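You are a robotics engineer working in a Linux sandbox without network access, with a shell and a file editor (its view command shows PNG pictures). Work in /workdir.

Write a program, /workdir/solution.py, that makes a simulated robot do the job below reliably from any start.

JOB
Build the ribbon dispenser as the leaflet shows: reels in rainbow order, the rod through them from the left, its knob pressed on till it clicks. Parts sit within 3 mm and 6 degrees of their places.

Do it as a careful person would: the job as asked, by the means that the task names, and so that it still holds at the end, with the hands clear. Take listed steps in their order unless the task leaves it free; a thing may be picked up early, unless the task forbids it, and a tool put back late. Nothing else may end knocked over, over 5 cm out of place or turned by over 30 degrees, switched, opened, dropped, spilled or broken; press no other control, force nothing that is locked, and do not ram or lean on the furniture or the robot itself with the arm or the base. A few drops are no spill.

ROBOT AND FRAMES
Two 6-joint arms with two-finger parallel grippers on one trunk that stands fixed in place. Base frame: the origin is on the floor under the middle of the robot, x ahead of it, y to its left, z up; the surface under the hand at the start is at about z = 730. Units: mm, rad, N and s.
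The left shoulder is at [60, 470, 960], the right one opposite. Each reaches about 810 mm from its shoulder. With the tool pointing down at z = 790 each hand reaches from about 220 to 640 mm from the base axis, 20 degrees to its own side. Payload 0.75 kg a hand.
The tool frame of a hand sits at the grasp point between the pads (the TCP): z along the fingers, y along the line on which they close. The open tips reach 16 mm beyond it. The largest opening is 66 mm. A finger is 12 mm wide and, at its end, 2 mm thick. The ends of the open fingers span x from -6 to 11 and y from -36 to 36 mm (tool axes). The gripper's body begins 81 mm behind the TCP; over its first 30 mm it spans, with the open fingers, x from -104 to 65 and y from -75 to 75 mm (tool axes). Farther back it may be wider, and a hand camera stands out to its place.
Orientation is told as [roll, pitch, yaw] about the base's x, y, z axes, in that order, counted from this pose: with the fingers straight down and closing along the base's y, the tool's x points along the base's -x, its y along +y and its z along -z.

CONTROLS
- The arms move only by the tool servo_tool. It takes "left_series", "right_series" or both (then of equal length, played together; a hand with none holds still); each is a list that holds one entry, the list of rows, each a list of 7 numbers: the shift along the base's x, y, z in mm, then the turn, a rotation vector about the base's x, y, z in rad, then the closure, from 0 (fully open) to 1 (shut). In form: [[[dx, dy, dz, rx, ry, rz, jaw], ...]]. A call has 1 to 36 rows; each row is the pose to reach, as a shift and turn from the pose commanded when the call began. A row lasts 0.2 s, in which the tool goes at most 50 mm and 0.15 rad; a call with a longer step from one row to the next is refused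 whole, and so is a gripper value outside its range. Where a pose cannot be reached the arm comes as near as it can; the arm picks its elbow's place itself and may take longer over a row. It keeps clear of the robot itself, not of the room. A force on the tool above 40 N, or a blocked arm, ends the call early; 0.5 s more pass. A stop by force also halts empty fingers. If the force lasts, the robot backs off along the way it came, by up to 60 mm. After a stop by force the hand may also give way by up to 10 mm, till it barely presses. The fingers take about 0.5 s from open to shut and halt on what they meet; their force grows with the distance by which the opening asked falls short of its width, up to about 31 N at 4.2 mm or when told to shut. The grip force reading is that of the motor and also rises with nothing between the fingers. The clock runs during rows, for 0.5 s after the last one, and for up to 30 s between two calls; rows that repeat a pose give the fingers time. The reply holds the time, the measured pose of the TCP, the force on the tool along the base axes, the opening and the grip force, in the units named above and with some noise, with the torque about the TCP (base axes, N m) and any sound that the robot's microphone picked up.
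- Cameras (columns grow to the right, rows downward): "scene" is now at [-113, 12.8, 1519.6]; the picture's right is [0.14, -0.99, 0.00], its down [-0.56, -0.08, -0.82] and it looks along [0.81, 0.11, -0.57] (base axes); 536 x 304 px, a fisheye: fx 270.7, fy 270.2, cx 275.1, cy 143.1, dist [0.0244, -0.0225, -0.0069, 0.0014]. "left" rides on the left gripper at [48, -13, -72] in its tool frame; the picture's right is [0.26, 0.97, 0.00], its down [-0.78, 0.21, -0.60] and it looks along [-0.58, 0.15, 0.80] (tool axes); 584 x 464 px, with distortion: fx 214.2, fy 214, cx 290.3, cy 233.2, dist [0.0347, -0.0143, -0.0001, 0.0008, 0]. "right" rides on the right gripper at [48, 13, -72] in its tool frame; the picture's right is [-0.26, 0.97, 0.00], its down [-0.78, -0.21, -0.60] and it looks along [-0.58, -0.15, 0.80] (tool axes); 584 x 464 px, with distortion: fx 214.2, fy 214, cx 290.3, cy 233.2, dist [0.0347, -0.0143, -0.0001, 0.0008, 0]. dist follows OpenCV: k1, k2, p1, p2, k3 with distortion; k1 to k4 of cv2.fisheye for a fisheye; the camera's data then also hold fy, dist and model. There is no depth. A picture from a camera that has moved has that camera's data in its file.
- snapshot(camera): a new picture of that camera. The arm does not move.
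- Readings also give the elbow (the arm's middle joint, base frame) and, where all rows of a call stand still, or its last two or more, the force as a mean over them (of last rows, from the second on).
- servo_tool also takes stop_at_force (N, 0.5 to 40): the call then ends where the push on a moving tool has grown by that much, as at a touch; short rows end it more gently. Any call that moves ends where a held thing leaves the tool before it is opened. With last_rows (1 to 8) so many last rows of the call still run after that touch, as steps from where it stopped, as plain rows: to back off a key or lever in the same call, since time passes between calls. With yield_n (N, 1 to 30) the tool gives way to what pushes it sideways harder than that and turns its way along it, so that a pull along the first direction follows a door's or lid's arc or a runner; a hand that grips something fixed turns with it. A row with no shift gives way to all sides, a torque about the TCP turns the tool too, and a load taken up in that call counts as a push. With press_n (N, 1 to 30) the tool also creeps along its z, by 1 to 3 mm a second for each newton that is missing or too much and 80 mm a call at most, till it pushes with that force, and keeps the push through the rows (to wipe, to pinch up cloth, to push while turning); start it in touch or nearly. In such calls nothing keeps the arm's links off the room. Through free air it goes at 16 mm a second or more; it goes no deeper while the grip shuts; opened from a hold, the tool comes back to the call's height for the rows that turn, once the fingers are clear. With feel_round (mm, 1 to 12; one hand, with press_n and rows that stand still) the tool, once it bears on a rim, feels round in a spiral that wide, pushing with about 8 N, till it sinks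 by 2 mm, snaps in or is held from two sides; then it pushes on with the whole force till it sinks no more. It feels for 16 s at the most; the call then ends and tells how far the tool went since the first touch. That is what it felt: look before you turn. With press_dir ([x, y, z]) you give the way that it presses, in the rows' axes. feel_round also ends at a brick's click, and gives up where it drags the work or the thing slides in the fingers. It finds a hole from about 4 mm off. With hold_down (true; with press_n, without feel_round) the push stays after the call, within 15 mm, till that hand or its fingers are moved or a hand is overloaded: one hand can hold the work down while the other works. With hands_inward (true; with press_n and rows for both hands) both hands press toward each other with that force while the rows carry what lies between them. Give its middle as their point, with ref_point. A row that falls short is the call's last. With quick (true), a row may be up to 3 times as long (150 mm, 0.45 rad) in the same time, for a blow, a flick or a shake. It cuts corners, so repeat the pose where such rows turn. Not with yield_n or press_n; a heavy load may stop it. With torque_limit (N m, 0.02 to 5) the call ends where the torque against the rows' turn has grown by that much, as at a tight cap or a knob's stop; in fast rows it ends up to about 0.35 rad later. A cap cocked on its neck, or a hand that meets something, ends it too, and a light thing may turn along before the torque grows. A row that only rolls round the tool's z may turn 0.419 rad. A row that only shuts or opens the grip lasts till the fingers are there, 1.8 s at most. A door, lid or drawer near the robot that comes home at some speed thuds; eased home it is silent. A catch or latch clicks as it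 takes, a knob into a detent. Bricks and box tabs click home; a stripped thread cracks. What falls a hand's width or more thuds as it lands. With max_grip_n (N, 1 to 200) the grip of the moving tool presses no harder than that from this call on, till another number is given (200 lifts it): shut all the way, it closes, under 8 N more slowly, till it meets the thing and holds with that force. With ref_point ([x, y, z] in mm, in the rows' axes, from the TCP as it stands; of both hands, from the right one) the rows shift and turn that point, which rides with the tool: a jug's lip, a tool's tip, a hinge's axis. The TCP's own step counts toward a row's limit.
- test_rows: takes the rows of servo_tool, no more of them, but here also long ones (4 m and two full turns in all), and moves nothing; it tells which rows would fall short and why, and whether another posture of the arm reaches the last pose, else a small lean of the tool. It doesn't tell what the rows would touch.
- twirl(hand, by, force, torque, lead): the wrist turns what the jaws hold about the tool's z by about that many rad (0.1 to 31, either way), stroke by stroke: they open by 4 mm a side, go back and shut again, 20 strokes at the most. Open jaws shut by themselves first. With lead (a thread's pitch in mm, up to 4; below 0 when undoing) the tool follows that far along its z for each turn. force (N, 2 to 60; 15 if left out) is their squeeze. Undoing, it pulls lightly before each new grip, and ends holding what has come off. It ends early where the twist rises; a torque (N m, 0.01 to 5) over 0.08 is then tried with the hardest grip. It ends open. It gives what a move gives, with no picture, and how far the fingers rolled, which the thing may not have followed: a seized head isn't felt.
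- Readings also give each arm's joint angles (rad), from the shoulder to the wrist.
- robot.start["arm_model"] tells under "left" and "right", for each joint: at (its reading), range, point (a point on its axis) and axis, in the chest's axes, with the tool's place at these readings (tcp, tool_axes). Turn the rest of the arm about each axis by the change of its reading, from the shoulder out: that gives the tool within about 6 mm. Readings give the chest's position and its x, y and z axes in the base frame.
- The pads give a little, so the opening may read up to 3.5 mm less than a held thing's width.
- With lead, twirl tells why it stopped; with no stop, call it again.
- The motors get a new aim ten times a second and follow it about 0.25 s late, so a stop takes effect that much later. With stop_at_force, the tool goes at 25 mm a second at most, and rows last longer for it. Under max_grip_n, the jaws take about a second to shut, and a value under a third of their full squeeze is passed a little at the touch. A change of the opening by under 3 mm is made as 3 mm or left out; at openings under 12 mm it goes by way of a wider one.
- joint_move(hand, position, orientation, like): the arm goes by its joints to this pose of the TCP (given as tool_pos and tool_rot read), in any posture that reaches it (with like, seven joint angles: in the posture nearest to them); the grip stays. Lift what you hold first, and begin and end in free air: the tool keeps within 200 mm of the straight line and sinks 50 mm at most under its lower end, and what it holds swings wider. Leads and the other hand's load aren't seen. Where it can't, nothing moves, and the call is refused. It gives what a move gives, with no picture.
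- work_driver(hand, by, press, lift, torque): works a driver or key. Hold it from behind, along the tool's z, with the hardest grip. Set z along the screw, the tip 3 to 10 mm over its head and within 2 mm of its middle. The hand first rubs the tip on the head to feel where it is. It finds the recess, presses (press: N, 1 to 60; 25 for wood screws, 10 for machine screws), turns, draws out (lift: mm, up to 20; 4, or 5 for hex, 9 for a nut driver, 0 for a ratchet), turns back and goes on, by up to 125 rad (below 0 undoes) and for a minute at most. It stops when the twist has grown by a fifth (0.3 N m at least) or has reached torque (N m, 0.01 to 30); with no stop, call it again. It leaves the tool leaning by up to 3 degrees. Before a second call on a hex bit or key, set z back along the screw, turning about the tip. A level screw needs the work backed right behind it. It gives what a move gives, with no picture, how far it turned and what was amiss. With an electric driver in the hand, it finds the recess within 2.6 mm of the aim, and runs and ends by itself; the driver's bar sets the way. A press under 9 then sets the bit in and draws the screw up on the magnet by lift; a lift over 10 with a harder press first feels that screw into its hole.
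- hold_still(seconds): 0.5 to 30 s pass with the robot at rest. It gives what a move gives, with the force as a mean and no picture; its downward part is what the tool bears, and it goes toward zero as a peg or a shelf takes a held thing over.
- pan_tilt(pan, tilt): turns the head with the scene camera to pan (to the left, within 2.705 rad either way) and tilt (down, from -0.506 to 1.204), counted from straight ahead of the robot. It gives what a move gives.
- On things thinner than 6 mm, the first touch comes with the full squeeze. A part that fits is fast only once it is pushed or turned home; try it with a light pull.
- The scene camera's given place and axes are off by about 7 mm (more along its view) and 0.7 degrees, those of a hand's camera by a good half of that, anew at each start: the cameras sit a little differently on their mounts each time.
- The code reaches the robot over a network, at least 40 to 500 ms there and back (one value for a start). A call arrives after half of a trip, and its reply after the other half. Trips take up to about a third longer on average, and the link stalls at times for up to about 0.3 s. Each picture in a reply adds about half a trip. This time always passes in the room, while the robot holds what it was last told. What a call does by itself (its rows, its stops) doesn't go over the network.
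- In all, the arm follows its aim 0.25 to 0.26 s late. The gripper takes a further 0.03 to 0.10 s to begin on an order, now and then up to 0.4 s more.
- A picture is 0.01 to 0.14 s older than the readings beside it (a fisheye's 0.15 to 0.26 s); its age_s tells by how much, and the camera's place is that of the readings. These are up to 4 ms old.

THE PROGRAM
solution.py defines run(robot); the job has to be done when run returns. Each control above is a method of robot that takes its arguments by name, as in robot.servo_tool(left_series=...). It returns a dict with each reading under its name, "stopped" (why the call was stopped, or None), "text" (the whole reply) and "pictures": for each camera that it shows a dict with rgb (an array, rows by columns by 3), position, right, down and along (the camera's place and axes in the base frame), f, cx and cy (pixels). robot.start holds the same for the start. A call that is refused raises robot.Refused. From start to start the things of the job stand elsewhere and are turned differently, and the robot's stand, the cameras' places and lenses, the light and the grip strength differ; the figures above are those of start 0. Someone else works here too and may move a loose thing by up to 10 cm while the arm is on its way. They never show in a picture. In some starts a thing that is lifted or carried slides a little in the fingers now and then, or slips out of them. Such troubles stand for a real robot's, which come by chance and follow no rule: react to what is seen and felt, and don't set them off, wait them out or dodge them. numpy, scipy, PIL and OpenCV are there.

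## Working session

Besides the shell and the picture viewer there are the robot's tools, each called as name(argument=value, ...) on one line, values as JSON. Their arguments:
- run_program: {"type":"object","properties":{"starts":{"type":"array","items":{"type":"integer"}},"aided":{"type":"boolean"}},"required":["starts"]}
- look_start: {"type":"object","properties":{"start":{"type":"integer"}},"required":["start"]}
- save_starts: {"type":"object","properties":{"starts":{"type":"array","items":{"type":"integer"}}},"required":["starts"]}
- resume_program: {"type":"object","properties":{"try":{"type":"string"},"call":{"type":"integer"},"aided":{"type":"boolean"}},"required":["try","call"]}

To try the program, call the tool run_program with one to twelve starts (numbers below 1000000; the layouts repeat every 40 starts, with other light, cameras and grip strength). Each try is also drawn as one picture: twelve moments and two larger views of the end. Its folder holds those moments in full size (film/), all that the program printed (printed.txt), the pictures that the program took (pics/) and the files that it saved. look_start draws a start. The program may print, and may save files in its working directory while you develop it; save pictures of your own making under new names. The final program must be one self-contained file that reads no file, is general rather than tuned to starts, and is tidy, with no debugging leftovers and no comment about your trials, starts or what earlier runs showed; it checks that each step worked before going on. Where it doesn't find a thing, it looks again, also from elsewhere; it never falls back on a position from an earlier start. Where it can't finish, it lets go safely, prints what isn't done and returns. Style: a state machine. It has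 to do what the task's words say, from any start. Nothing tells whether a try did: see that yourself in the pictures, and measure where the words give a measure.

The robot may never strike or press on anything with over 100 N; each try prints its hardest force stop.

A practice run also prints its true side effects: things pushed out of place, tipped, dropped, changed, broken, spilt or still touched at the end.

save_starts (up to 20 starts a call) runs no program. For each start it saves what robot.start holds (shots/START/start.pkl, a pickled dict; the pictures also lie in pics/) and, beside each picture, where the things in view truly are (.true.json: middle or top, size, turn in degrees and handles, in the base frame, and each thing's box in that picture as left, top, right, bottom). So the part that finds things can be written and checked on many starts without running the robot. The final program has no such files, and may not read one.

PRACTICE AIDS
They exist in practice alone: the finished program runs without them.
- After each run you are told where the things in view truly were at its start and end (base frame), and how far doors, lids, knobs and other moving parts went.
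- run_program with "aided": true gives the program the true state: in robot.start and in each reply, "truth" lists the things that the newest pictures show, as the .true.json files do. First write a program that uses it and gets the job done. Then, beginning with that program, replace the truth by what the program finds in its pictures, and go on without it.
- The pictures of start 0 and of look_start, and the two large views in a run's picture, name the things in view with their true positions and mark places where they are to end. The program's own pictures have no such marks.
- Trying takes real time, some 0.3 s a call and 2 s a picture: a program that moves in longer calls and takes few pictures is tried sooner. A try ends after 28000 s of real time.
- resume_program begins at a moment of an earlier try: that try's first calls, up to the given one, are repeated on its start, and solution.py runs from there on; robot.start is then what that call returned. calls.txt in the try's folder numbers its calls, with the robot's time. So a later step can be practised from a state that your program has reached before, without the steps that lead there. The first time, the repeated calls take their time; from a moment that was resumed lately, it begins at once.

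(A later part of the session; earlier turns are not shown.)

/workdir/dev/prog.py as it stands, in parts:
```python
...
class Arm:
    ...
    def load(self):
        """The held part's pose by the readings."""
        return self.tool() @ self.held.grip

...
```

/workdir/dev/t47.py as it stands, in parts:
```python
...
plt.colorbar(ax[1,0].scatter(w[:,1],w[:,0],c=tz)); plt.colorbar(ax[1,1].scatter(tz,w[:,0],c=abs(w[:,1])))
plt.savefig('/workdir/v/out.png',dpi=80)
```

run_program(starts=[64,65,66,67,68,69,70,71,72,73,74,75])

```text
start 64: the program ran to its end; ended at 925 s after 360 calls; force stops 0; side effects: none; picture: runs/052_start64/film.png
truly, at the start (base frame, mm): end cheek middle [525.0, 260.0, 777.0], turned -90.0 degrees; end cheek middle [525.0, 180.0, 777.0], turned -90.0 degrees; red satin reel middle [525.0, -290.0, 763.0], turned 9.0 degrees; orange satin reel middle [425.0, -350.0, 763.0], turned 10.0 degrees; yellow satin reel middle [425.0, -230.0, 763.0], turned 15.0 degrees; green satin reel middle [525.0, -230.0, 763.0], turned 11.0 degrees; blue satin reel middle [425.0, -290.0, 763.0], turned 12.0 degrees; purple satin reel middle [525.0, -350.0, 763.0], turned 7.0 degrees; reel rod middle [354.0, 217.0, 753.0], turned 0.0 degrees; tie rail middle [348.0, -45.0, 741.0], turned -65.0 degrees; rod knob middle [321.0, -290.0, 747.0], turned 180.0 degrees; dispenser base middle [450.0, -50.0, 752.0], turned -90.0 degrees; ribbon project board middle [420.0, -30.0, 741.0], turned -90.0 degrees; folded yellow t-shirt middle [455.0, -555.0, 761.0], turned -89.0 degrees; folded yellow t-shirt middle [465.0, -551.0, 740.0], turned -91.0 degrees
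truly, at the end (base frame, mm): end cheek middle [450.0, 26.0, 781.0], turned -90.0 degrees; end cheek middle [449.0, -127.0, 781.0], turned -90.0 degrees; red satin reel middle [450.0, 5.0, 779.0], turned 0.0 degrees; orange satin reel middle [449.0, -17.0, 779.0], turned 180.0 degrees; yellow satin reel middle [449.0, -40.0, 779.0], turned 180.0 degrees; green satin reel middle [449.0, -62.0, 779.0], turned 0.0 degrees; blue satin reel middle [449.0, -85.0, 779.0], turned 180.0 degrees; purple satin reel middle [449.0, -107.0, 779.0], turned 0.0 degrees; reel rod middle [449.0, -46.0, 778.0], turned 0.0 degrees; tie rail middle [450.0, -50.0, 819.0], turned 90.0 degrees; rod knob middle [449.0, -143.0, 778.0], turned 179.0 degrees; folded yellow t-shirt middle [455.0, -555.0, 761.0], turned -89.0 degrees; folded yellow t-shirt middle [465.0, -551.0, 740.0], turned -91.0 degrees; dispenser base middle [449.0, -50.0, 752.0], turned -90.0 degrees
the dispenser is built

start 65: the program ran to its end; ended at 911 s after 357 calls; force stops 0; side effects: none; picture: runs/052_start65/film.png
truly, at the start (base frame, mm): end cheek middle [525.0, 260.0, 777.0], turned -90.0 degrees; end cheek middle [525.0, 180.0, 777.0], turned -90.0 degrees; red satin reel middle [525.0, -290.0, 763.0], turned 9.0 degrees; orange satin reel middle [425.0, -350.0, 763.0], turned 11.0 degrees; yellow satin reel middle [425.0, -230.0, 763.0], turned 17.0 degrees; green satin reel middle [525.0, -230.0, 763.0], turned 12.0 degrees; blue satin reel middle [425.0, -290.0, 763.0], turned 13.0 degrees; purple satin reel middle [525.0, -350.0, 763.0], turned 8.0 degrees; reel rod middle [354.0, 217.0, 753.0], turned 0.0 degrees; tie rail middle [311.0, -12.0, 741.0], turned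 83.0 degrees; rod knob middle [321.0, -290.0, 747.0], turned 180.0 degrees; ribbon project board middle [420.0, -30.0, 741.0], turned -90.0 degrees; dispenser base middle [450.0, -50.0, 752.0], turned -90.0 degrees; folded yellow t-shirt middle [455.0, -555.0, 761.0], turned -89.0 degrees; folded yellow t-shirt middle [465.0, -551.0, 740.0], turned -91.0 degrees; dispenser leaflet middle [752.0, -53.0, 863.0], turned -97.0 degrees
truly, at the end (base frame, mm): end cheek middle [449.0, 26.0, 781.0], turned -90.0 degrees; end cheek middle [449.0, -127.0, 781.0], turned -90.0 degrees; red satin reel middle [449.0, 6.0, 779.0], turned 0.0 degrees; orange satin reel middle [449.0, -16.0, 779.0], turned -180.0 degrees; yellow satin reel middle [449.0, -39.0, 779.0], turned 0.0 degrees; green satin reel middle [449.0, -61.0, 779.0], turned 0.0 degrees; blue satin reel middle [449.0, -84.0, 779.0], turned 0.0 degrees; purple satin reel middle [449.0, -107.0, 779.0], turned -180.0 degrees; reel rod middle [448.0, -47.0, 778.0], turned 0.0 degrees; tie rail middle [448.0, -51.0, 819.0], turned 90.0 degrees; rod knob middle [448.0, -143.0, 778.0], turned -180.0 degrees; folded yellow t-shirt middle [455.0, -555.0, 761.0], turned -89.0 degrees; folded yellow t-shirt middle [465.0, -551.0, 740.0], turned -91.0 degrees
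the dispenser is built

start 66: the program ran to its end; ended at 831 s after 355 calls; force stops 0; side effects: none; picture: runs/052_start66/film.png
truly, at the start (base frame, mm): end cheek middle [525.0, 210.0, 777.0], turned -90.0 degrees; end cheek middle [525.0, 130.0, 777.0], turned -90.0 degrees; red satin reel middle [525.0, -340.0, 763.0], turned 8.0 degrees; orange satin reel middle [425.0, -400.0, 763.0], turned 10.0 degrees; yellow satin reel middle [425.0, -280.0, 763.0], turned 14.0 degrees; green satin reel middle [525.0, -280.0, 763.0], turned 10.0 degrees; blue satin reel middle [425.0, -340.0, 763.0], turned 11.0 degrees; purple satin reel middle [525.0, -400.0, 763.0], turned 7.0 degrees; reel rod middle [354.0, 167.0, 753.0], turned 0.0 degrees; tie rail middle [373.0, -98.0, 741.0], turned -94.0 degrees; rod knob middle [321.0, -340.0, 747.0], turned 180.0 degrees; ribbon project board middle [420.0, -80.0, 741.0], turned -90.0 degrees; dispenser base middle [450.0, -100.0, 752.0], turned -90.0 degrees; folded yellow t-shirt middle [455.0, -605.0, 761.0], turned -89.0 degrees; folded yellow t-shirt middle [465.0, -601.0, 740.0], turned -91.0 degrees
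truly, at the end (base frame, mm): end cheek middle [449.0, -24.0, 781.0], turned -90.0 degrees; end cheek middle [449.0, -177.0, 781.0], turned -90.0 degrees; red satin reel middle [449.0, -44.0, 779.0], turned -180.0 degrees; orange satin reel middle [449.0, -66.0, 779.0], turned -180.0 degrees; yellow satin reel middle [449.0, -89.0, 779.0], turned -180.0 degrees; green satin reel middle [449.0, -112.0, 779.0], turned -180.0 degrees; blue satin reel middle [449.0, -135.0, 779.0], turned -180.0 degrees; purple satin reel middle [450.0, -157.0, 779.0], turned -180.0 degrees; reel rod middle [449.0, -96.0, 778.0], turned 0.0 degrees; tie rail middle [449.0, -101.0, 819.0], turned -90.0 degrees; rod knob middle [449.0, -193.0, 778.0], turned -180.0 degrees; folded yellow t-shirt middle [455.0, -605.0, 761.0], turned -89.0 degrees; folded yellow t-shirt middle [465.0, -601.0, 740.0], turned -91.0 degrees; dispenser base middle [449.0, -100.0, 752.0], turned -90.0 degrees; ribbon project board middle [420.0, -80.0, 741.0], turned -90.0 degrees
the dispenser is built

start 67: the program ran to its end; ended at 839 s after 373 calls; force stops 0; side effects: none; picture: runs/052_start67/film.png
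truly, at the start (base frame, mm): end cheek middle [525.0, 160.0, 777.0], turned -90.0 degrees; end cheek middle [525.0, 80.0, 777.0], turned -90.0 degrees; red satin reel middle [525.0, -390.0, 763.0], turned 9.0 degrees; orange satin reel middle [425.0, -450.0, 763.0], turned 11.0 degrees; yellow satin reel middle [425.0, -330.0, 763.0], turned 16.0 degrees; green satin reel middle [525.0, -330.0, 763.0], turned 12.0 degrees; blue satin reel middle [425.0, -390.0, 763.0], turned 13.0 degrees; purple satin reel middle [525.0, -450.0, 763.0], turned 8.0 degrees; reel rod middle [354.0, 117.0, 753.0], turned 0.0 degrees; tie rail middle [342.0, -263.0, 741.0], turned 68.0 degrees; rod knob middle [321.0, -390.0, 747.0], turned 180.0 degrees; ribbon project board middle [420.0, -130.0, 741.0], turned -90.0 degrees; dispenser base middle [450.0, -150.0, 752.0], turned -90.0 degrees; folded yellow t-shirt middle [455.0, -655.0, 761.0], turned -89.0 degrees; folded yellow t-shirt middle [465.0, -651.0, 740.0], turned -91.0 degrees
truly, at the end (base frame, mm): end cheek middle [450.0, -74.0, 781.0], turned -90.0 degrees; end cheek middle [450.0, -227.0, 781.0], turned -90.0 degrees; red satin reel middle [450.0, -93.0, 779.0], turned 0.0 degrees; orange satin reel middle [450.0, -117.0, 779.0], turned -180.0 degrees; yellow satin reel middle [450.0, -139.0, 779.0], turned 0.0 degrees; green satin reel middle [450.0, -161.0, 779.0], turned 0.0 degrees; blue satin reel middle [450.0, -183.0, 779.0], turned -180.0 degrees; purple satin reel middle [450.0, -206.0, 779.0], turned 0.0 degrees; reel rod middle [450.0, -147.0, 778.0], turned 0.0 degrees; tie rail middle [450.0, -151.0, 819.0], turned 90.0 degrees; folded yellow t-shirt middle [455.0, -655.0, 761.0], turned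 -89.0 degrees; folded yellow t-shirt middle [465.0, -651.0, 740.0], turned -91.0 degrees; dispenser base middle [450.0, -150.0, 752.0], turned -90.0 degrees; ribbon project board middle [421.0, -130.0, 741.0], turned -90.0 degrees
the blue reel has slid in the fingers
the dispenser is built

start 68: the program ran to its end; ended at 1098 s after 425 calls; force stops 0; side effects: none; picture: runs/052_start68/film.png
truly, at the start (base frame, mm): end cheek middle [575.0, 310.0, 777.0], turned -90.0 degrees; end cheek middle [575.0, 230.0, 777.0], turned -90.0 degrees; red satin reel middle [575.0, -240.0, 763.0], turned 9.0 degrees; orange satin reel middle [475.0, -300.0, 763.0], turned 11.0 degrees; yellow satin reel middle [475.0, -180.0, 763.0], turned 17.0 degrees; green satin reel middle [575.0, -180.0, 763.0], turned 12.0 degrees; blue satin reel middle [475.0, -240.0, 763.0], turned 13.0 degrees; purple satin reel middle [575.0, -300.0, 763.0], turned 8.0 degrees; reel rod middle [404.0, 267.0, 753.0], turned 0.0 degrees; tie rail middle [363.0, 16.0, 741.0], turned -107.0 degrees; rod knob middle [371.0, -240.0, 747.0], turned 180.0 degrees; ribbon project board middle [470.0, 20.0, 741.0], turned -90.0 degrees; dispenser base middle [500.0, 0.0, 752.0], turned -90.0 degrees
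truly, at the end (base frame, mm): end cheek middle [500.0, 77.0, 781.0], turned -90.0 degrees; end cheek middle [501.0, -77.0, 781.0], turned 90.0 degrees; red satin reel middle [500.0, 57.0, 779.0], turned 0.0 degrees; orange satin reel middle [500.0, 33.0, 779.0], turned 0.0 degrees; yellow satin reel middle [500.0, 11.0, 779.0], turned 0.0 degrees; green satin reel middle [500.0, -11.0, 779.0], turned 0.0 degrees; blue satin reel middle [500.0, -34.0, 779.0], turned 0.0 degrees; purple satin reel middle [500.0, -57.0, 779.0], turned 0.0 degrees; reel rod middle [501.0, 4.0, 778.0], turned 0.0 degrees; tie rail middle [501.0, 1.0, 819.0], turned -90.0 degrees; rod knob middle [501.0, -93.0, 778.0], turned -180.0 degrees; folded yellow t-shirt middle [505.0, -505.0, 761.0], turned -89.0 degrees; folded yellow t-shirt middle [515.0, -501.0, 740.0], turned -91.0 degrees
stopped in row 8 (right hand): the held thing left the tool; the commanded pose is now the measured one
the cheek has slid in the fingers
the green reel has slid in the fingers
the dispenser is built

start 69: the program ran to its end; ended at 1032 s after 369 calls; force stops 0; side effects: none; picture: runs/052_start69/film.png
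truly, at the start (base frame, mm): end cheek middle [525.0, 310.0, 777.0], turned -90.0 degrees; end cheek middle [525.0, 230.0, 777.0], turned -90.0 degrees; red satin reel middle [525.0, -240.0, 763.0], turned 9.0 degrees; orange satin reel middle [425.0, -300.0, 763.0], turned 10.0 degrees; yellow satin reel middle [425.0, -180.0, 763.0], turned 16.0 degrees; green satin reel middle [525.0, -180.0, 763.0], turned 12.0 degrees; blue satin reel middle [425.0, -240.0, 763.0], turned 13.0 degrees; purple satin reel middle [525.0, -300.0, 763.0], turned 8.0 degrees; reel rod middle [354.0, 267.0, 753.0], turned 0.0 degrees; tie rail middle [335.0, -34.0, 741.0], turned -96.0 degrees; rod knob middle [321.0, -240.0, 747.0], turned 180.0 degrees; ribbon project board middle [420.0, 20.0, 741.0], turned -90.0 degrees; dispenser base middle [450.0, 0.0, 752.0], turned -90.0 degrees; folded yellow t-shirt middle [455.0, -505.0, 761.0], turned -89.0 degrees; folded yellow t-shirt middle [465.0, -501.0, 740.0], turned -91.0 degrees; dispenser leaflet middle [735.0, -12.0, 863.0], turned -101.0 degrees
truly, at the end (base frame, mm): end cheek middle [450.0, 76.0, 781.0], turned -90.0 degrees; end cheek middle [450.0, -77.0, 781.0], turned -90.0 degrees; red satin reel middle [449.0, 56.0, 779.0], turned 0.0 degrees; orange satin reel middle [449.0, 34.0, 779.0], turned 0.0 degrees; yellow satin reel middle [450.0, 11.0, 779.0], turned 0.0 degrees; green satin reel middle [450.0, -12.0, 779.0], turned -180.0 degrees; blue satin reel middle [450.0, -35.0, 779.0], turned 0.0 degrees; purple satin reel middle [450.0, -58.0, 779.0], turned 0.0 degrees; reel rod middle [449.0, 3.0, 778.0], turned 0.0 degrees; tie rail middle [450.0, 0.0, 819.0], turned -90.0 degrees; rod knob middle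 [450.0, -93.0, 778.0], turned -180.0 degrees; folded yellow t-shirt middle [455.0, -505.0, 761.0], turned -89.0 degrees; folded yellow t-shirt middle [465.0, -501.0, 740.0], turned -91.0 degrees
the dispenser is built

start 70: the program ran to its end; ended at 922 s after 391 calls; force stops 0; side effects: none; picture: runs/052_start70/film.png
truly, at the start (base frame, mm): end cheek middle [625.0, 210.0, 777.0], turned -90.0 degrees; end cheek middle [625.0, 130.0, 777.0], turned -90.0 degrees; red satin reel middle [625.0, -340.0, 763.0], turned 10.0 degrees; orange satin reel middle [525.0, -400.0, 763.0], turned 11.0 degrees; yellow satin reel middle [525.0, -280.0, 763.0], turned 17.0 degrees; green satin reel middle [625.0, -280.0, 763.0], turned 13.0 degrees; blue satin reel middle [525.0, -340.0, 763.0], turned 14.0 degrees; purple satin reel middle [625.0, -400.0, 763.0], turned 8.0 degrees; reel rod middle [454.0, 167.0, 753.0], turned 0.0 degrees; tie rail middle [413.0, -217.0, 741.0], turned 63.0 degrees; rod knob middle [421.0, -340.0, 747.0], turned 180.0 degrees; dispenser base middle [550.0, -100.0, 752.0], turned -90.0 degrees; ribbon project board middle [520.0, -80.0, 741.0], turned -90.0 degrees
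truly, at the end (base frame, mm): end cheek middle [550.0, -24.0, 781.0], turned -90.0 degrees; end cheek middle [549.0, -177.0, 781.0], turned -90.0 degrees; red satin reel middle [550.0, -45.0, 779.0], turned 0.0 degrees; orange satin reel middle [550.0, -67.0, 779.0], turned 0.0 degrees; yellow satin reel middle [550.0, -89.0, 779.0], turned 0.0 degrees; green satin reel middle [550.0, -112.0, 779.0], turned 180.0 degrees; blue satin reel middle [549.0, -134.0, 779.0], turned 0.0 degrees; purple satin reel middle [549.0, -158.0, 779.0], turned 0.0 degrees; reel rod middle [549.0, -96.0, 778.0], turned -1.0 degrees; tie rail middle [549.0, -101.0, 819.0], turned 90.0 degrees; folded yellow t-shirt middle [555.0, -605.0, 761.0], turned -89.0 degrees; folded yellow t-shirt middle [565.0, -601.0, 740.0], turned -91.0 degrees; dispenser base middle [550.0, -101.0, 752.0], turned -90.0 degrees
the dispenser is built

start 71: the program ran to its end; ended at 1008 s after 370 calls; force stops 0; side effects: none; picture: runs/052_start71/film.png
truly, at the start (base frame, mm): end cheek middle [575.0, 260.0, 777.0], turned -90.0 degrees; end cheek middle [575.0, 180.0, 777.0], turned -90.0 degrees; red satin reel middle [575.0, -290.0, 763.0], turned 10.0 degrees; orange satin reel middle [475.0, -350.0, 763.0], turned 11.0 degrees; yellow satin reel middle [475.0, -230.0, 763.0], turned 17.0 degrees; green satin reel middle [575.0, -230.0, 763.0], turned 13.0 degrees; blue satin reel middle [475.0, -290.0, 763.0], turned 13.0 degrees; purple satin reel middle [575.0, -350.0, 763.0], turned 8.0 degrees; reel rod middle [404.0, 217.0, 753.0], turned 0.0 degrees; tie rail middle [369.0, -146.0, 741.0], turned 101.0 degrees; rod knob middle [371.0, -290.0, 747.0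], turned 180.0 degrees; ribbon project board middle [470.0, -30.0, 741.0], turned -90.0 degrees; dispenser base middle [500.0, -50.0, 752.0], turned -90.0 degrees; folded yellow t-shirt middle [505.0, -554.0, 761.0], turned -89.0 degrees; folded yellow t-shirt middle [515.0, -550.0, 740.0], turned -91.0 degrees
truly, at the end (base frame, mm): end cheek middle [500.0, 26.0, 781.0], turned -90.0 degrees; end cheek middle [500.0, -127.0, 781.0], turned -90.0 degrees; red satin reel middle [500.0, 5.0, 779.0], turned -180.0 degrees; orange satin reel middle [500.0, -16.0, 779.0], turned 0.0 degrees; yellow satin reel middle [500.0, -40.0, 779.0], turned 0.0 degrees; green satin reel middle [500.0, -62.0, 779.0], turned -180.0 degrees; blue satin reel middle [500.0, -84.0, 779.0], turned -180.0 degrees; purple satin reel middle [500.0, -108.0, 779.0], turned 0.0 degrees; reel rod middle [500.0, -47.0, 778.0], turned 0.0 degrees; tie rail middle [500.0, -51.0, 819.0], turned -90.0 degrees; folded yellow t-shirt middle [505.0, -554.0, 761.0], turned -89.0 degrees; folded yellow t-shirt middle [515.0, -550.0, 740.0], turned -91.0 degrees
the dispenser is built

start 72: the program ran to its end; ended at 892 s after 371 calls; force stops 0; side effects: none; picture: runs/052_start72/film.png
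truly, at the start (base frame, mm): end cheek middle [525.0, 210.0, 777.0], turned -90.0 degrees; end cheek middle [525.0, 130.0, 777.0], turned -90.0 degrees; red satin reel middle [525.0, -340.0, 763.0], turned 10.0 degrees; orange satin reel middle [425.0, -400.0, 763.0], turned 11.0 degrees; yellow satin reel middle [425.0, -280.0, 763.0], turned 16.0 degrees; green satin reel middle [525.0, -280.0, 763.0], turned 12.0 degrees; blue satin reel middle [425.0, -340.0, 763.0], turned 13.0 degrees; purple satin reel middle [525.0, -400.0, 763.0], turned 8.0 degrees; reel rod middle [354.0, 167.0, 753.0], turned 0.0 degrees; tie rail middle [324.0, -145.0, 741.0], turned -136.0 degrees; rod knob middle [321.0, -340.0, 747.0], turned 180.0 degrees; dispenser base middle [450.0, -100.0, 752.0], turned -90.0 degrees; folded yellow t-shirt middle [455.0, -605.0, 761.0], turned -89.0 degrees; ribbon project board middle [420.0, -80.0, 741.0], turned -90.0 degrees; folded yellow t-shirt middle [465.0, -601.0, 740.0], turned -91.0 degrees
truly, at the end (base frame, mm): end cheek middle [449.0, -23.0, 781.0], turned -90.0 degrees; end cheek middle [450.0, -176.0, 781.0], turned -90.0 degrees; red satin reel middle [449.0, -43.0, 779.0], turned 0.0 degrees; orange satin reel middle [450.0, -65.0, 779.0], turned 0.0 degrees; yellow satin reel middle [450.0, -89.0, 779.0], turned -180.0 degrees; green satin reel middle [450.0, -110.0, 779.0], turned -180.0 degrees; blue satin reel middle [450.0, -133.0, 779.0], turned -180.0 degrees; purple satin reel middle [450.0, -155.0, 779.0], turned -180.0 degrees; reel rod middle [450.0, -95.0, 778.0], turned 1.0 degrees; tie rail middle [449.0, -100.0, 819.0], turned -90.0 degrees; rod knob middle [451.0, -192.0, 778.0], turned -179.0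 degrees; folded yellow t-shirt middle [455.0, -605.0, 761.0], turned -89.0 degrees; folded yellow t-shirt middle [465.0, -601.0, 740.0], turned -91.0 degrees; dispenser base middle [450.0, -99.0, 752.0], turned -90.0 degrees; ribbon project board middle [420.0, -80.0, 741.0], turned -90.0 degrees
the green reel has not gone into its pocket
the dispenser is built

start 73: the program ran to its end; ended at 995 s after 403 calls; force stops 0; side effects: none; picture: runs/052_start73/film.png
truly, at the start (base frame, mm): end cheek middle [625.0, 210.0, 777.0], turned -90.0 degrees; end cheek middle [625.0, 130.0, 777.0], turned -90.0 degrees; red satin reel middle [625.0, -340.0, 763.0], turned 8.0 degrees; orange satin reel middle [525.0, -400.0, 763.0], turned 10.0 degrees; yellow satin reel middle [525.0, -280.0, 763.0], turned 14.0 degrees; green satin reel middle [625.0, -280.0, 763.0], turned 10.0 degrees; blue satin reel middle [525.0, -340.0, 763.0], turned 11.0 degrees; purple satin reel middle [625.0, -400.0, 763.0], turned 7.0 degrees; reel rod middle [454.0, 167.0, 753.0], turned 0.0 degrees; tie rail middle [415.0, -100.0, 741.0], turned -92.0 degrees; rod knob middle [421.0, -340.0, 747.0], turned 180.0 degrees; ribbon project board middle [520.0, -80.0, 741.0], turned -90.0 degrees; dispenser base middle [550.0, -100.0, 752.0], turned -90.0 degrees
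truly, at the end (base frame, mm): end cheek middle [549.0, -23.0, 781.0], turned -90.0 degrees; end cheek middle [549.0, -177.0, 781.0], turned -90.0 degrees; red satin reel middle [549.0, -45.0, 779.0], turned 0.0 degrees; orange satin reel middle [549.0, -67.0, 779.0], turned 0.0 degrees; yellow satin reel middle [549.0, -90.0, 779.0], turned 0.0 degrees; green satin reel middle [549.0, -112.0, 779.0], turned 0.0 degrees; blue satin reel middle [549.0, -135.0, 779.0], turned 0.0 degrees; purple satin reel middle [549.0, -157.0, 779.0], turned 0.0 degrees; reel rod middle [549.0, -96.0, 778.0], turned 0.0 degrees; tie rail middle [549.0, -100.0, 819.0], turned -90.0 degrees; folded yellow t-shirt middle [555.0, -604.0, 761.0], turned -89.0 degrees; folded yellow t-shirt middle [565.0, -600.0, 740.0], turned -91.0 degrees; dispenser base middle [549.0, -100.0, 752.0], turned -90.0 degrees
the tie rail is not between the fingers
the dispenser is built

start 74: the program ran to its end; ended at 1006 s after 385 calls; force stops 0; side effects: none; picture: runs/052_start74/film.png
truly, at the start (base frame, mm): end cheek middle [525.0, 360.0, 777.0], turned -90.0 degrees; end cheek middle [525.0, 280.0, 777.0], turned -90.0 degrees; red satin reel middle [525.0, -190.0, 763.0], turned 9.0 degrees; orange satin reel middle [425.0, -250.0, 763.0], turned 10.0 degrees; yellow satin reel middle [425.0, -130.0, 763.0], turned 15.0 degrees; green satin reel middle [525.0, -130.0, 763.0], turned 11.0 degrees; blue satin reel middle [425.0, -190.0, 763.0], turned 12.0 degrees; purple satin reel middle [525.0, -250.0, 763.0], turned 7.0 degrees; reel rod middle [354.0, 317.0, 753.0], turned 0.0 degrees; tie rail middle [338.0, 79.0, 741.0], turned -58.0 degrees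; ribbon project board middle [420.0, 70.0, 741.0], turned -90.0 degrees; dispenser base middle [450.0, 50.0, 752.0], turned -90.0 degrees; folded yellow t-shirt middle [455.0, -455.0, 761.0], turned -89.0 degrees; dispenser leaflet middle [741.0, 172.0, 863.0], turned -89.0 degrees; folded yellow t-shirt middle [465.0, -451.0, 740.0], turned -91.0 degrees
truly, at the end (base frame, mm): end cheek middle [451.0, 127.0, 781.0], turned -90.0 degrees; end cheek middle [451.0, -26.0, 781.0], turned -90.0 degrees; red satin reel middle [451.0, 108.0, 779.0], turned 0.0 degrees; orange satin reel middle [451.0, 84.0, 779.0], turned 0.0 degrees; yellow satin reel middle [451.0, 62.0, 779.0], turned -1.0 degrees; green satin reel middle [451.0, 39.0, 779.0], turned -1.0 degrees; blue satin reel middle [451.0, 16.0, 779.0], turned -3.0 degrees; purple satin reel middle [451.0, -7.0, 779.0], turned 2.0 degrees; reel rod middle [451.0, 55.0, 778.0], turned -1.0 degrees; tie rail middle [451.0, 50.0, 819.0], turned -90.0 degrees; folded yellow t-shirt middle [455.0, -455.0, 761.0], turned -89.0 degrees; folded yellow t-shirt middle [465.0, -451.0, 740.0], turned -91.0 degrees; ribbon project board middle [420.0, 70.0, 741.0], turned -90.0 degrees
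the orange reel has slid in the fingers
the orange reel has not gone into its pocket
the blue reel has not gone into its pocket
the knob is not between the fingers
the dispenser is built

start 75: the program ran to its end; ended at 803 s after 342 calls; force stops 0; side effects: none; picture: runs/052_start75/film.png
truly, at the start (base frame, mm): end cheek middle [475.0, 310.0, 777.0], turned -90.0 degrees; end cheek middle [475.0, 230.0, 777.0], turned -90.0 degrees; red satin reel middle [475.0, -240.0, 763.0], turned 9.0 degrees; orange satin reel middle [375.0, -300.0, 763.0], turned 10.0 degrees; yellow satin reel middle [375.0, -180.0, 763.0], turned 15.0 degrees; green satin reel middle [475.0, -180.0, 763.0], turned 11.0 degrees; blue satin reel middle [375.0, -240.0, 763.0], turned 12.0 degrees; purple satin reel middle [475.0, -300.0, 763.0], turned 7.0 degrees; reel rod middle [304.0, 267.0, 753.0], turned 0.0 degrees; tie rail middle [299.0, -7.0, 741.0], turned 102.0 degrees; rod knob middle [271.0, -240.0, 747.0], turned 180.0 degrees; dispenser base middle [400.0, 0.0, 752.0], turned -90.0 degrees; ribbon project board middle [370.0, 20.0, 741.0], turned -90.0 degrees; folded yellow t-shirt middle [405.0, -505.0, 761.0], turned -89.0 degrees; folded yellow t-shirt middle [415.0, -500.0, 740.0], turned -91.0 degrees
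truly, at the end (base frame, mm): end cheek middle [400.0, 77.0, 781.0], turned -90.0 degrees; end cheek middle [400.0, -76.0, 781.0], turned -90.0 degrees; red satin reel middle [400.0, 57.0, 779.0], turned -180.0 degrees; orange satin reel middle [400.0, 34.0, 779.0], turned -180.0 degrees; yellow satin reel middle [400.0, 11.0, 779.0], turned -180.0 degrees; green satin reel middle [400.0, -10.0, 779.0], turned -180.0 degrees; blue satin reel middle [400.0, -33.0, 779.0], turned 0.0 degrees; purple satin reel middle [400.0, -56.0, 779.0], turned -180.0 degrees; reel rod middle [400.0, 5.0, 778.0], turned 0.0 degrees; tie rail middle [399.0, 1.0, 819.0], turned 90.0 degrees; rod knob middle [400.0, -92.0, 778.0], turned 180.0 degrees; folded yellow t-shirt middle [405.0, -505.0, 761.0], turned -89.0 degrees; folded yellow t-shirt middle [415.0, -500.0, 740.0], turned -91.0 degrees; yellow t-shirt middle [717.0, -459.0, 766.0], its own corners (two of the hem, then the upper outer ends) [[796.0, -454.0, 735.0], [724.0, -463.0, 735.0], [668.0, -361.0, 735.0], [772.0, -536.0, 735.0]], the middle of its top edge [633.0, -436.0, 739.0], 20% lying open
the dispenser is built
```

```bash
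cd /workdir; md5sum solution.py dev/solution_052.py; ls -d runs/052_*; for s in 64 67 70 71 73 74; do ls runs/052_start$s/pics | grep png | tail -4 | tr '\n' ' '; echo; done; tail -12 runs/052_start67/calls.txt
```

```text
866eb079ba379f2e5fcd006e8b8b35b9  solution.py
866eb079ba379f2e5fcd006e8b8b35b9  dev/solution_052.py
runs/052_start64
runs/052_start65
runs/052_start66
runs/052_start67
runs/052_start68
runs/052_start69
runs/052_start70
runs/052_start71
runs/052_start72
runs/052_start73
runs/052_start74
runs/052_start75
395_right.png 397_right.png 399_right.png 405_left.png 
410_right.png 413_right.png 415_right.png 417_right.png 
430_right.png 432_right.png 434_right.png 436_right.png 
407_right.png 409_right.png 411_right.png 417_left.png 
441_right.png 443_right.png 446_right.png 448_right.png 
420_left.png 422_left.png 424_left.png 430_right.png 
362 811.1 s servo_tool
363 812.7 s servo_tool
364 815.3 s servo_tool
365 815.4 s snapshot
366 820.9 s servo_tool
367 820.9 s snapshot
368 824.2 s servo_tool
369 824.3 s snapshot
370 827.4 s servo_tool
371 827.4 s snapshot
372 836.8 s servo_tool
373 839.0 s servo_tool
```

```bash
cd /workdir; cat > dev/ends.py <<'E'
# ends.py run starts... : the last close picture of the knob's end in each try
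import sys,glob,json,cv2,numpy as np
ims=[]
for s in sys.argv[2:]:
    fs=sorted(glob.glob(f'/workdir/runs/{sys.argv[1]}_start{s}/pics/*.png'))[-3:]
    def y(f):
        d=json.load(open(f[:-3]+'json')); return d['position'][1]
    im=cv2.imread(min(fs,key=y))[150:320,150:390]
    im=cv2.resize(im,None,fx=1.7,fy=1.7,interpolation=cv2.INTER_CUBIC); cv2.putText(im,s,(4,18),0,.6,(0,255,255),2); ims.append(im)
while len(ims)%3: ims.append(ims[0]*0)
cv2.imwrite('/workdir/v/out.png',np.vstack([np.hstack(ims[i:i+3]) for i in range(0,len(ims),3)]))
E
python3 dev/ends.py 052 64 67 70 71 73 74
```

```text
(no output)
```

View /workdir/v/out.png

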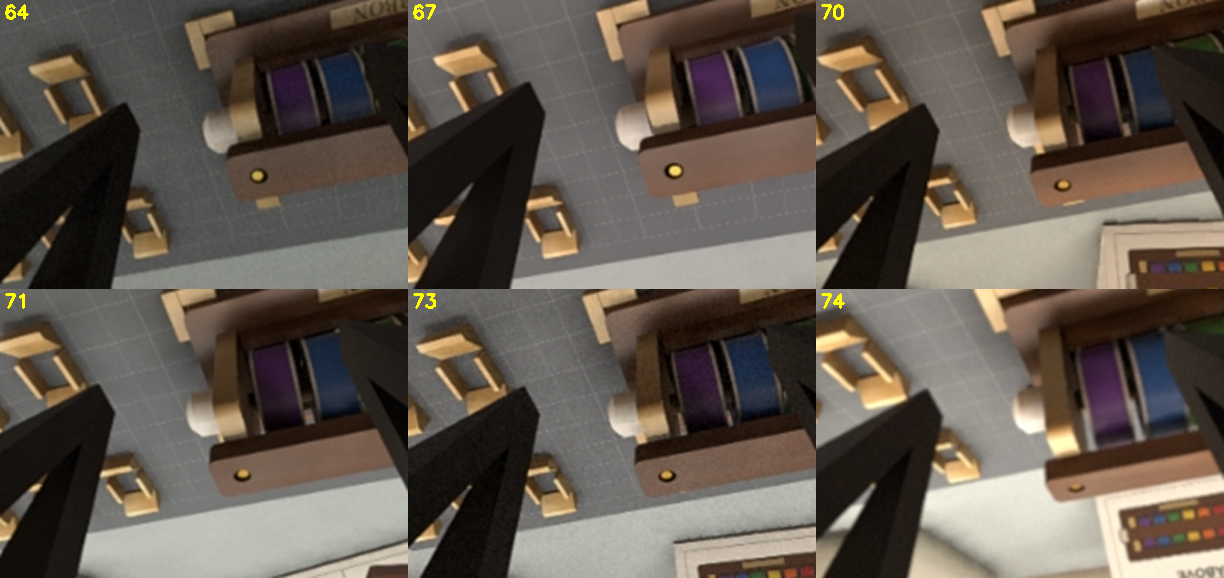

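```bash
cd /workdir; grep -n "joint_move" runs/052_start68/calls.txt; grep -h -v "servo_tool$\|snapshot$\|joint_move$" runs/052_*/calls.txt | head; python3 - <<'E'
import glob,cv2,numpy as np
C=[l.split() for l in open('/workdir/runs/052_start68/calls.txt')]
snaps=[int(c[0]) for c in C if c[3]=='snapshot']; jm=[int(c[0]) for c in C if c[3]=='joint_move'][2]
fs=[f for f in sorted(glob.glob('/workdir/runs/052_start68/pics/*.png')) if '/000_' not in f]
print(len(fs),len(snaps)); i=sum(n<jm for n in snaps)
ims=[]
for f in fs[i-2:i+4]:
    im=cv2.resize(cv2.imread(f),None,fx=.65,fy=.65); cv2.putText(im,f.split('/')[-1],(4,18),0,.5,(0,255,255),1); ims.append(im)
cv2.imwrite('/workdir/v/out.png',np.vstack([np.hstack(ims[:3]),np.hstack(ims[3:])]))
E
```

```text
1:1 1.3 s joint_move
3:3 9.1 s joint_move
65:65 191.6 s joint_move
74:74 214.3 s joint_move
142 142
```

View /workdir/v/out.png

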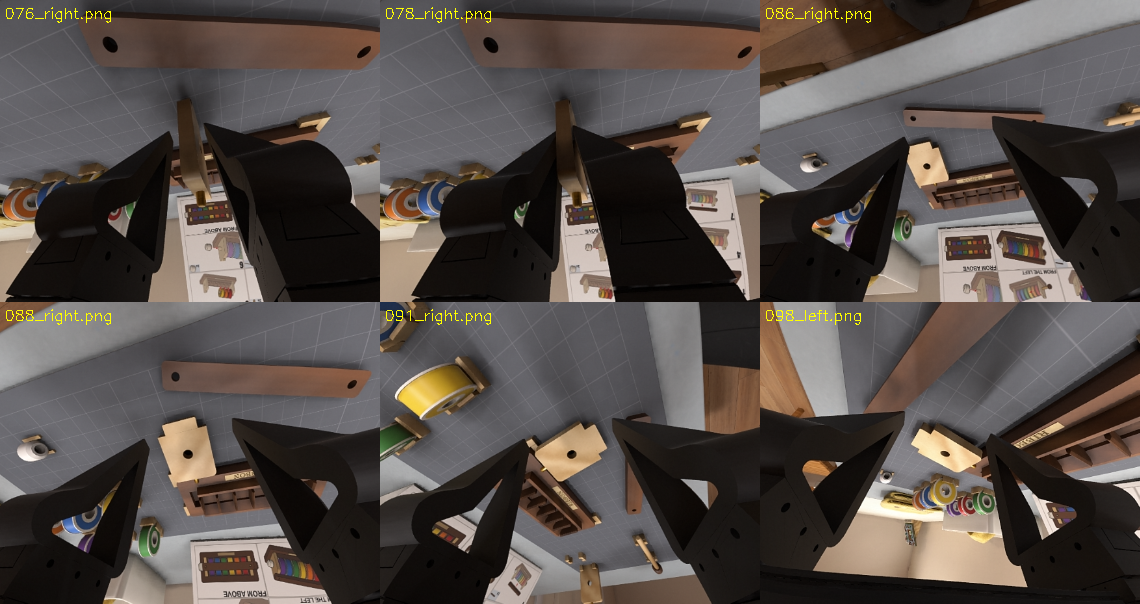

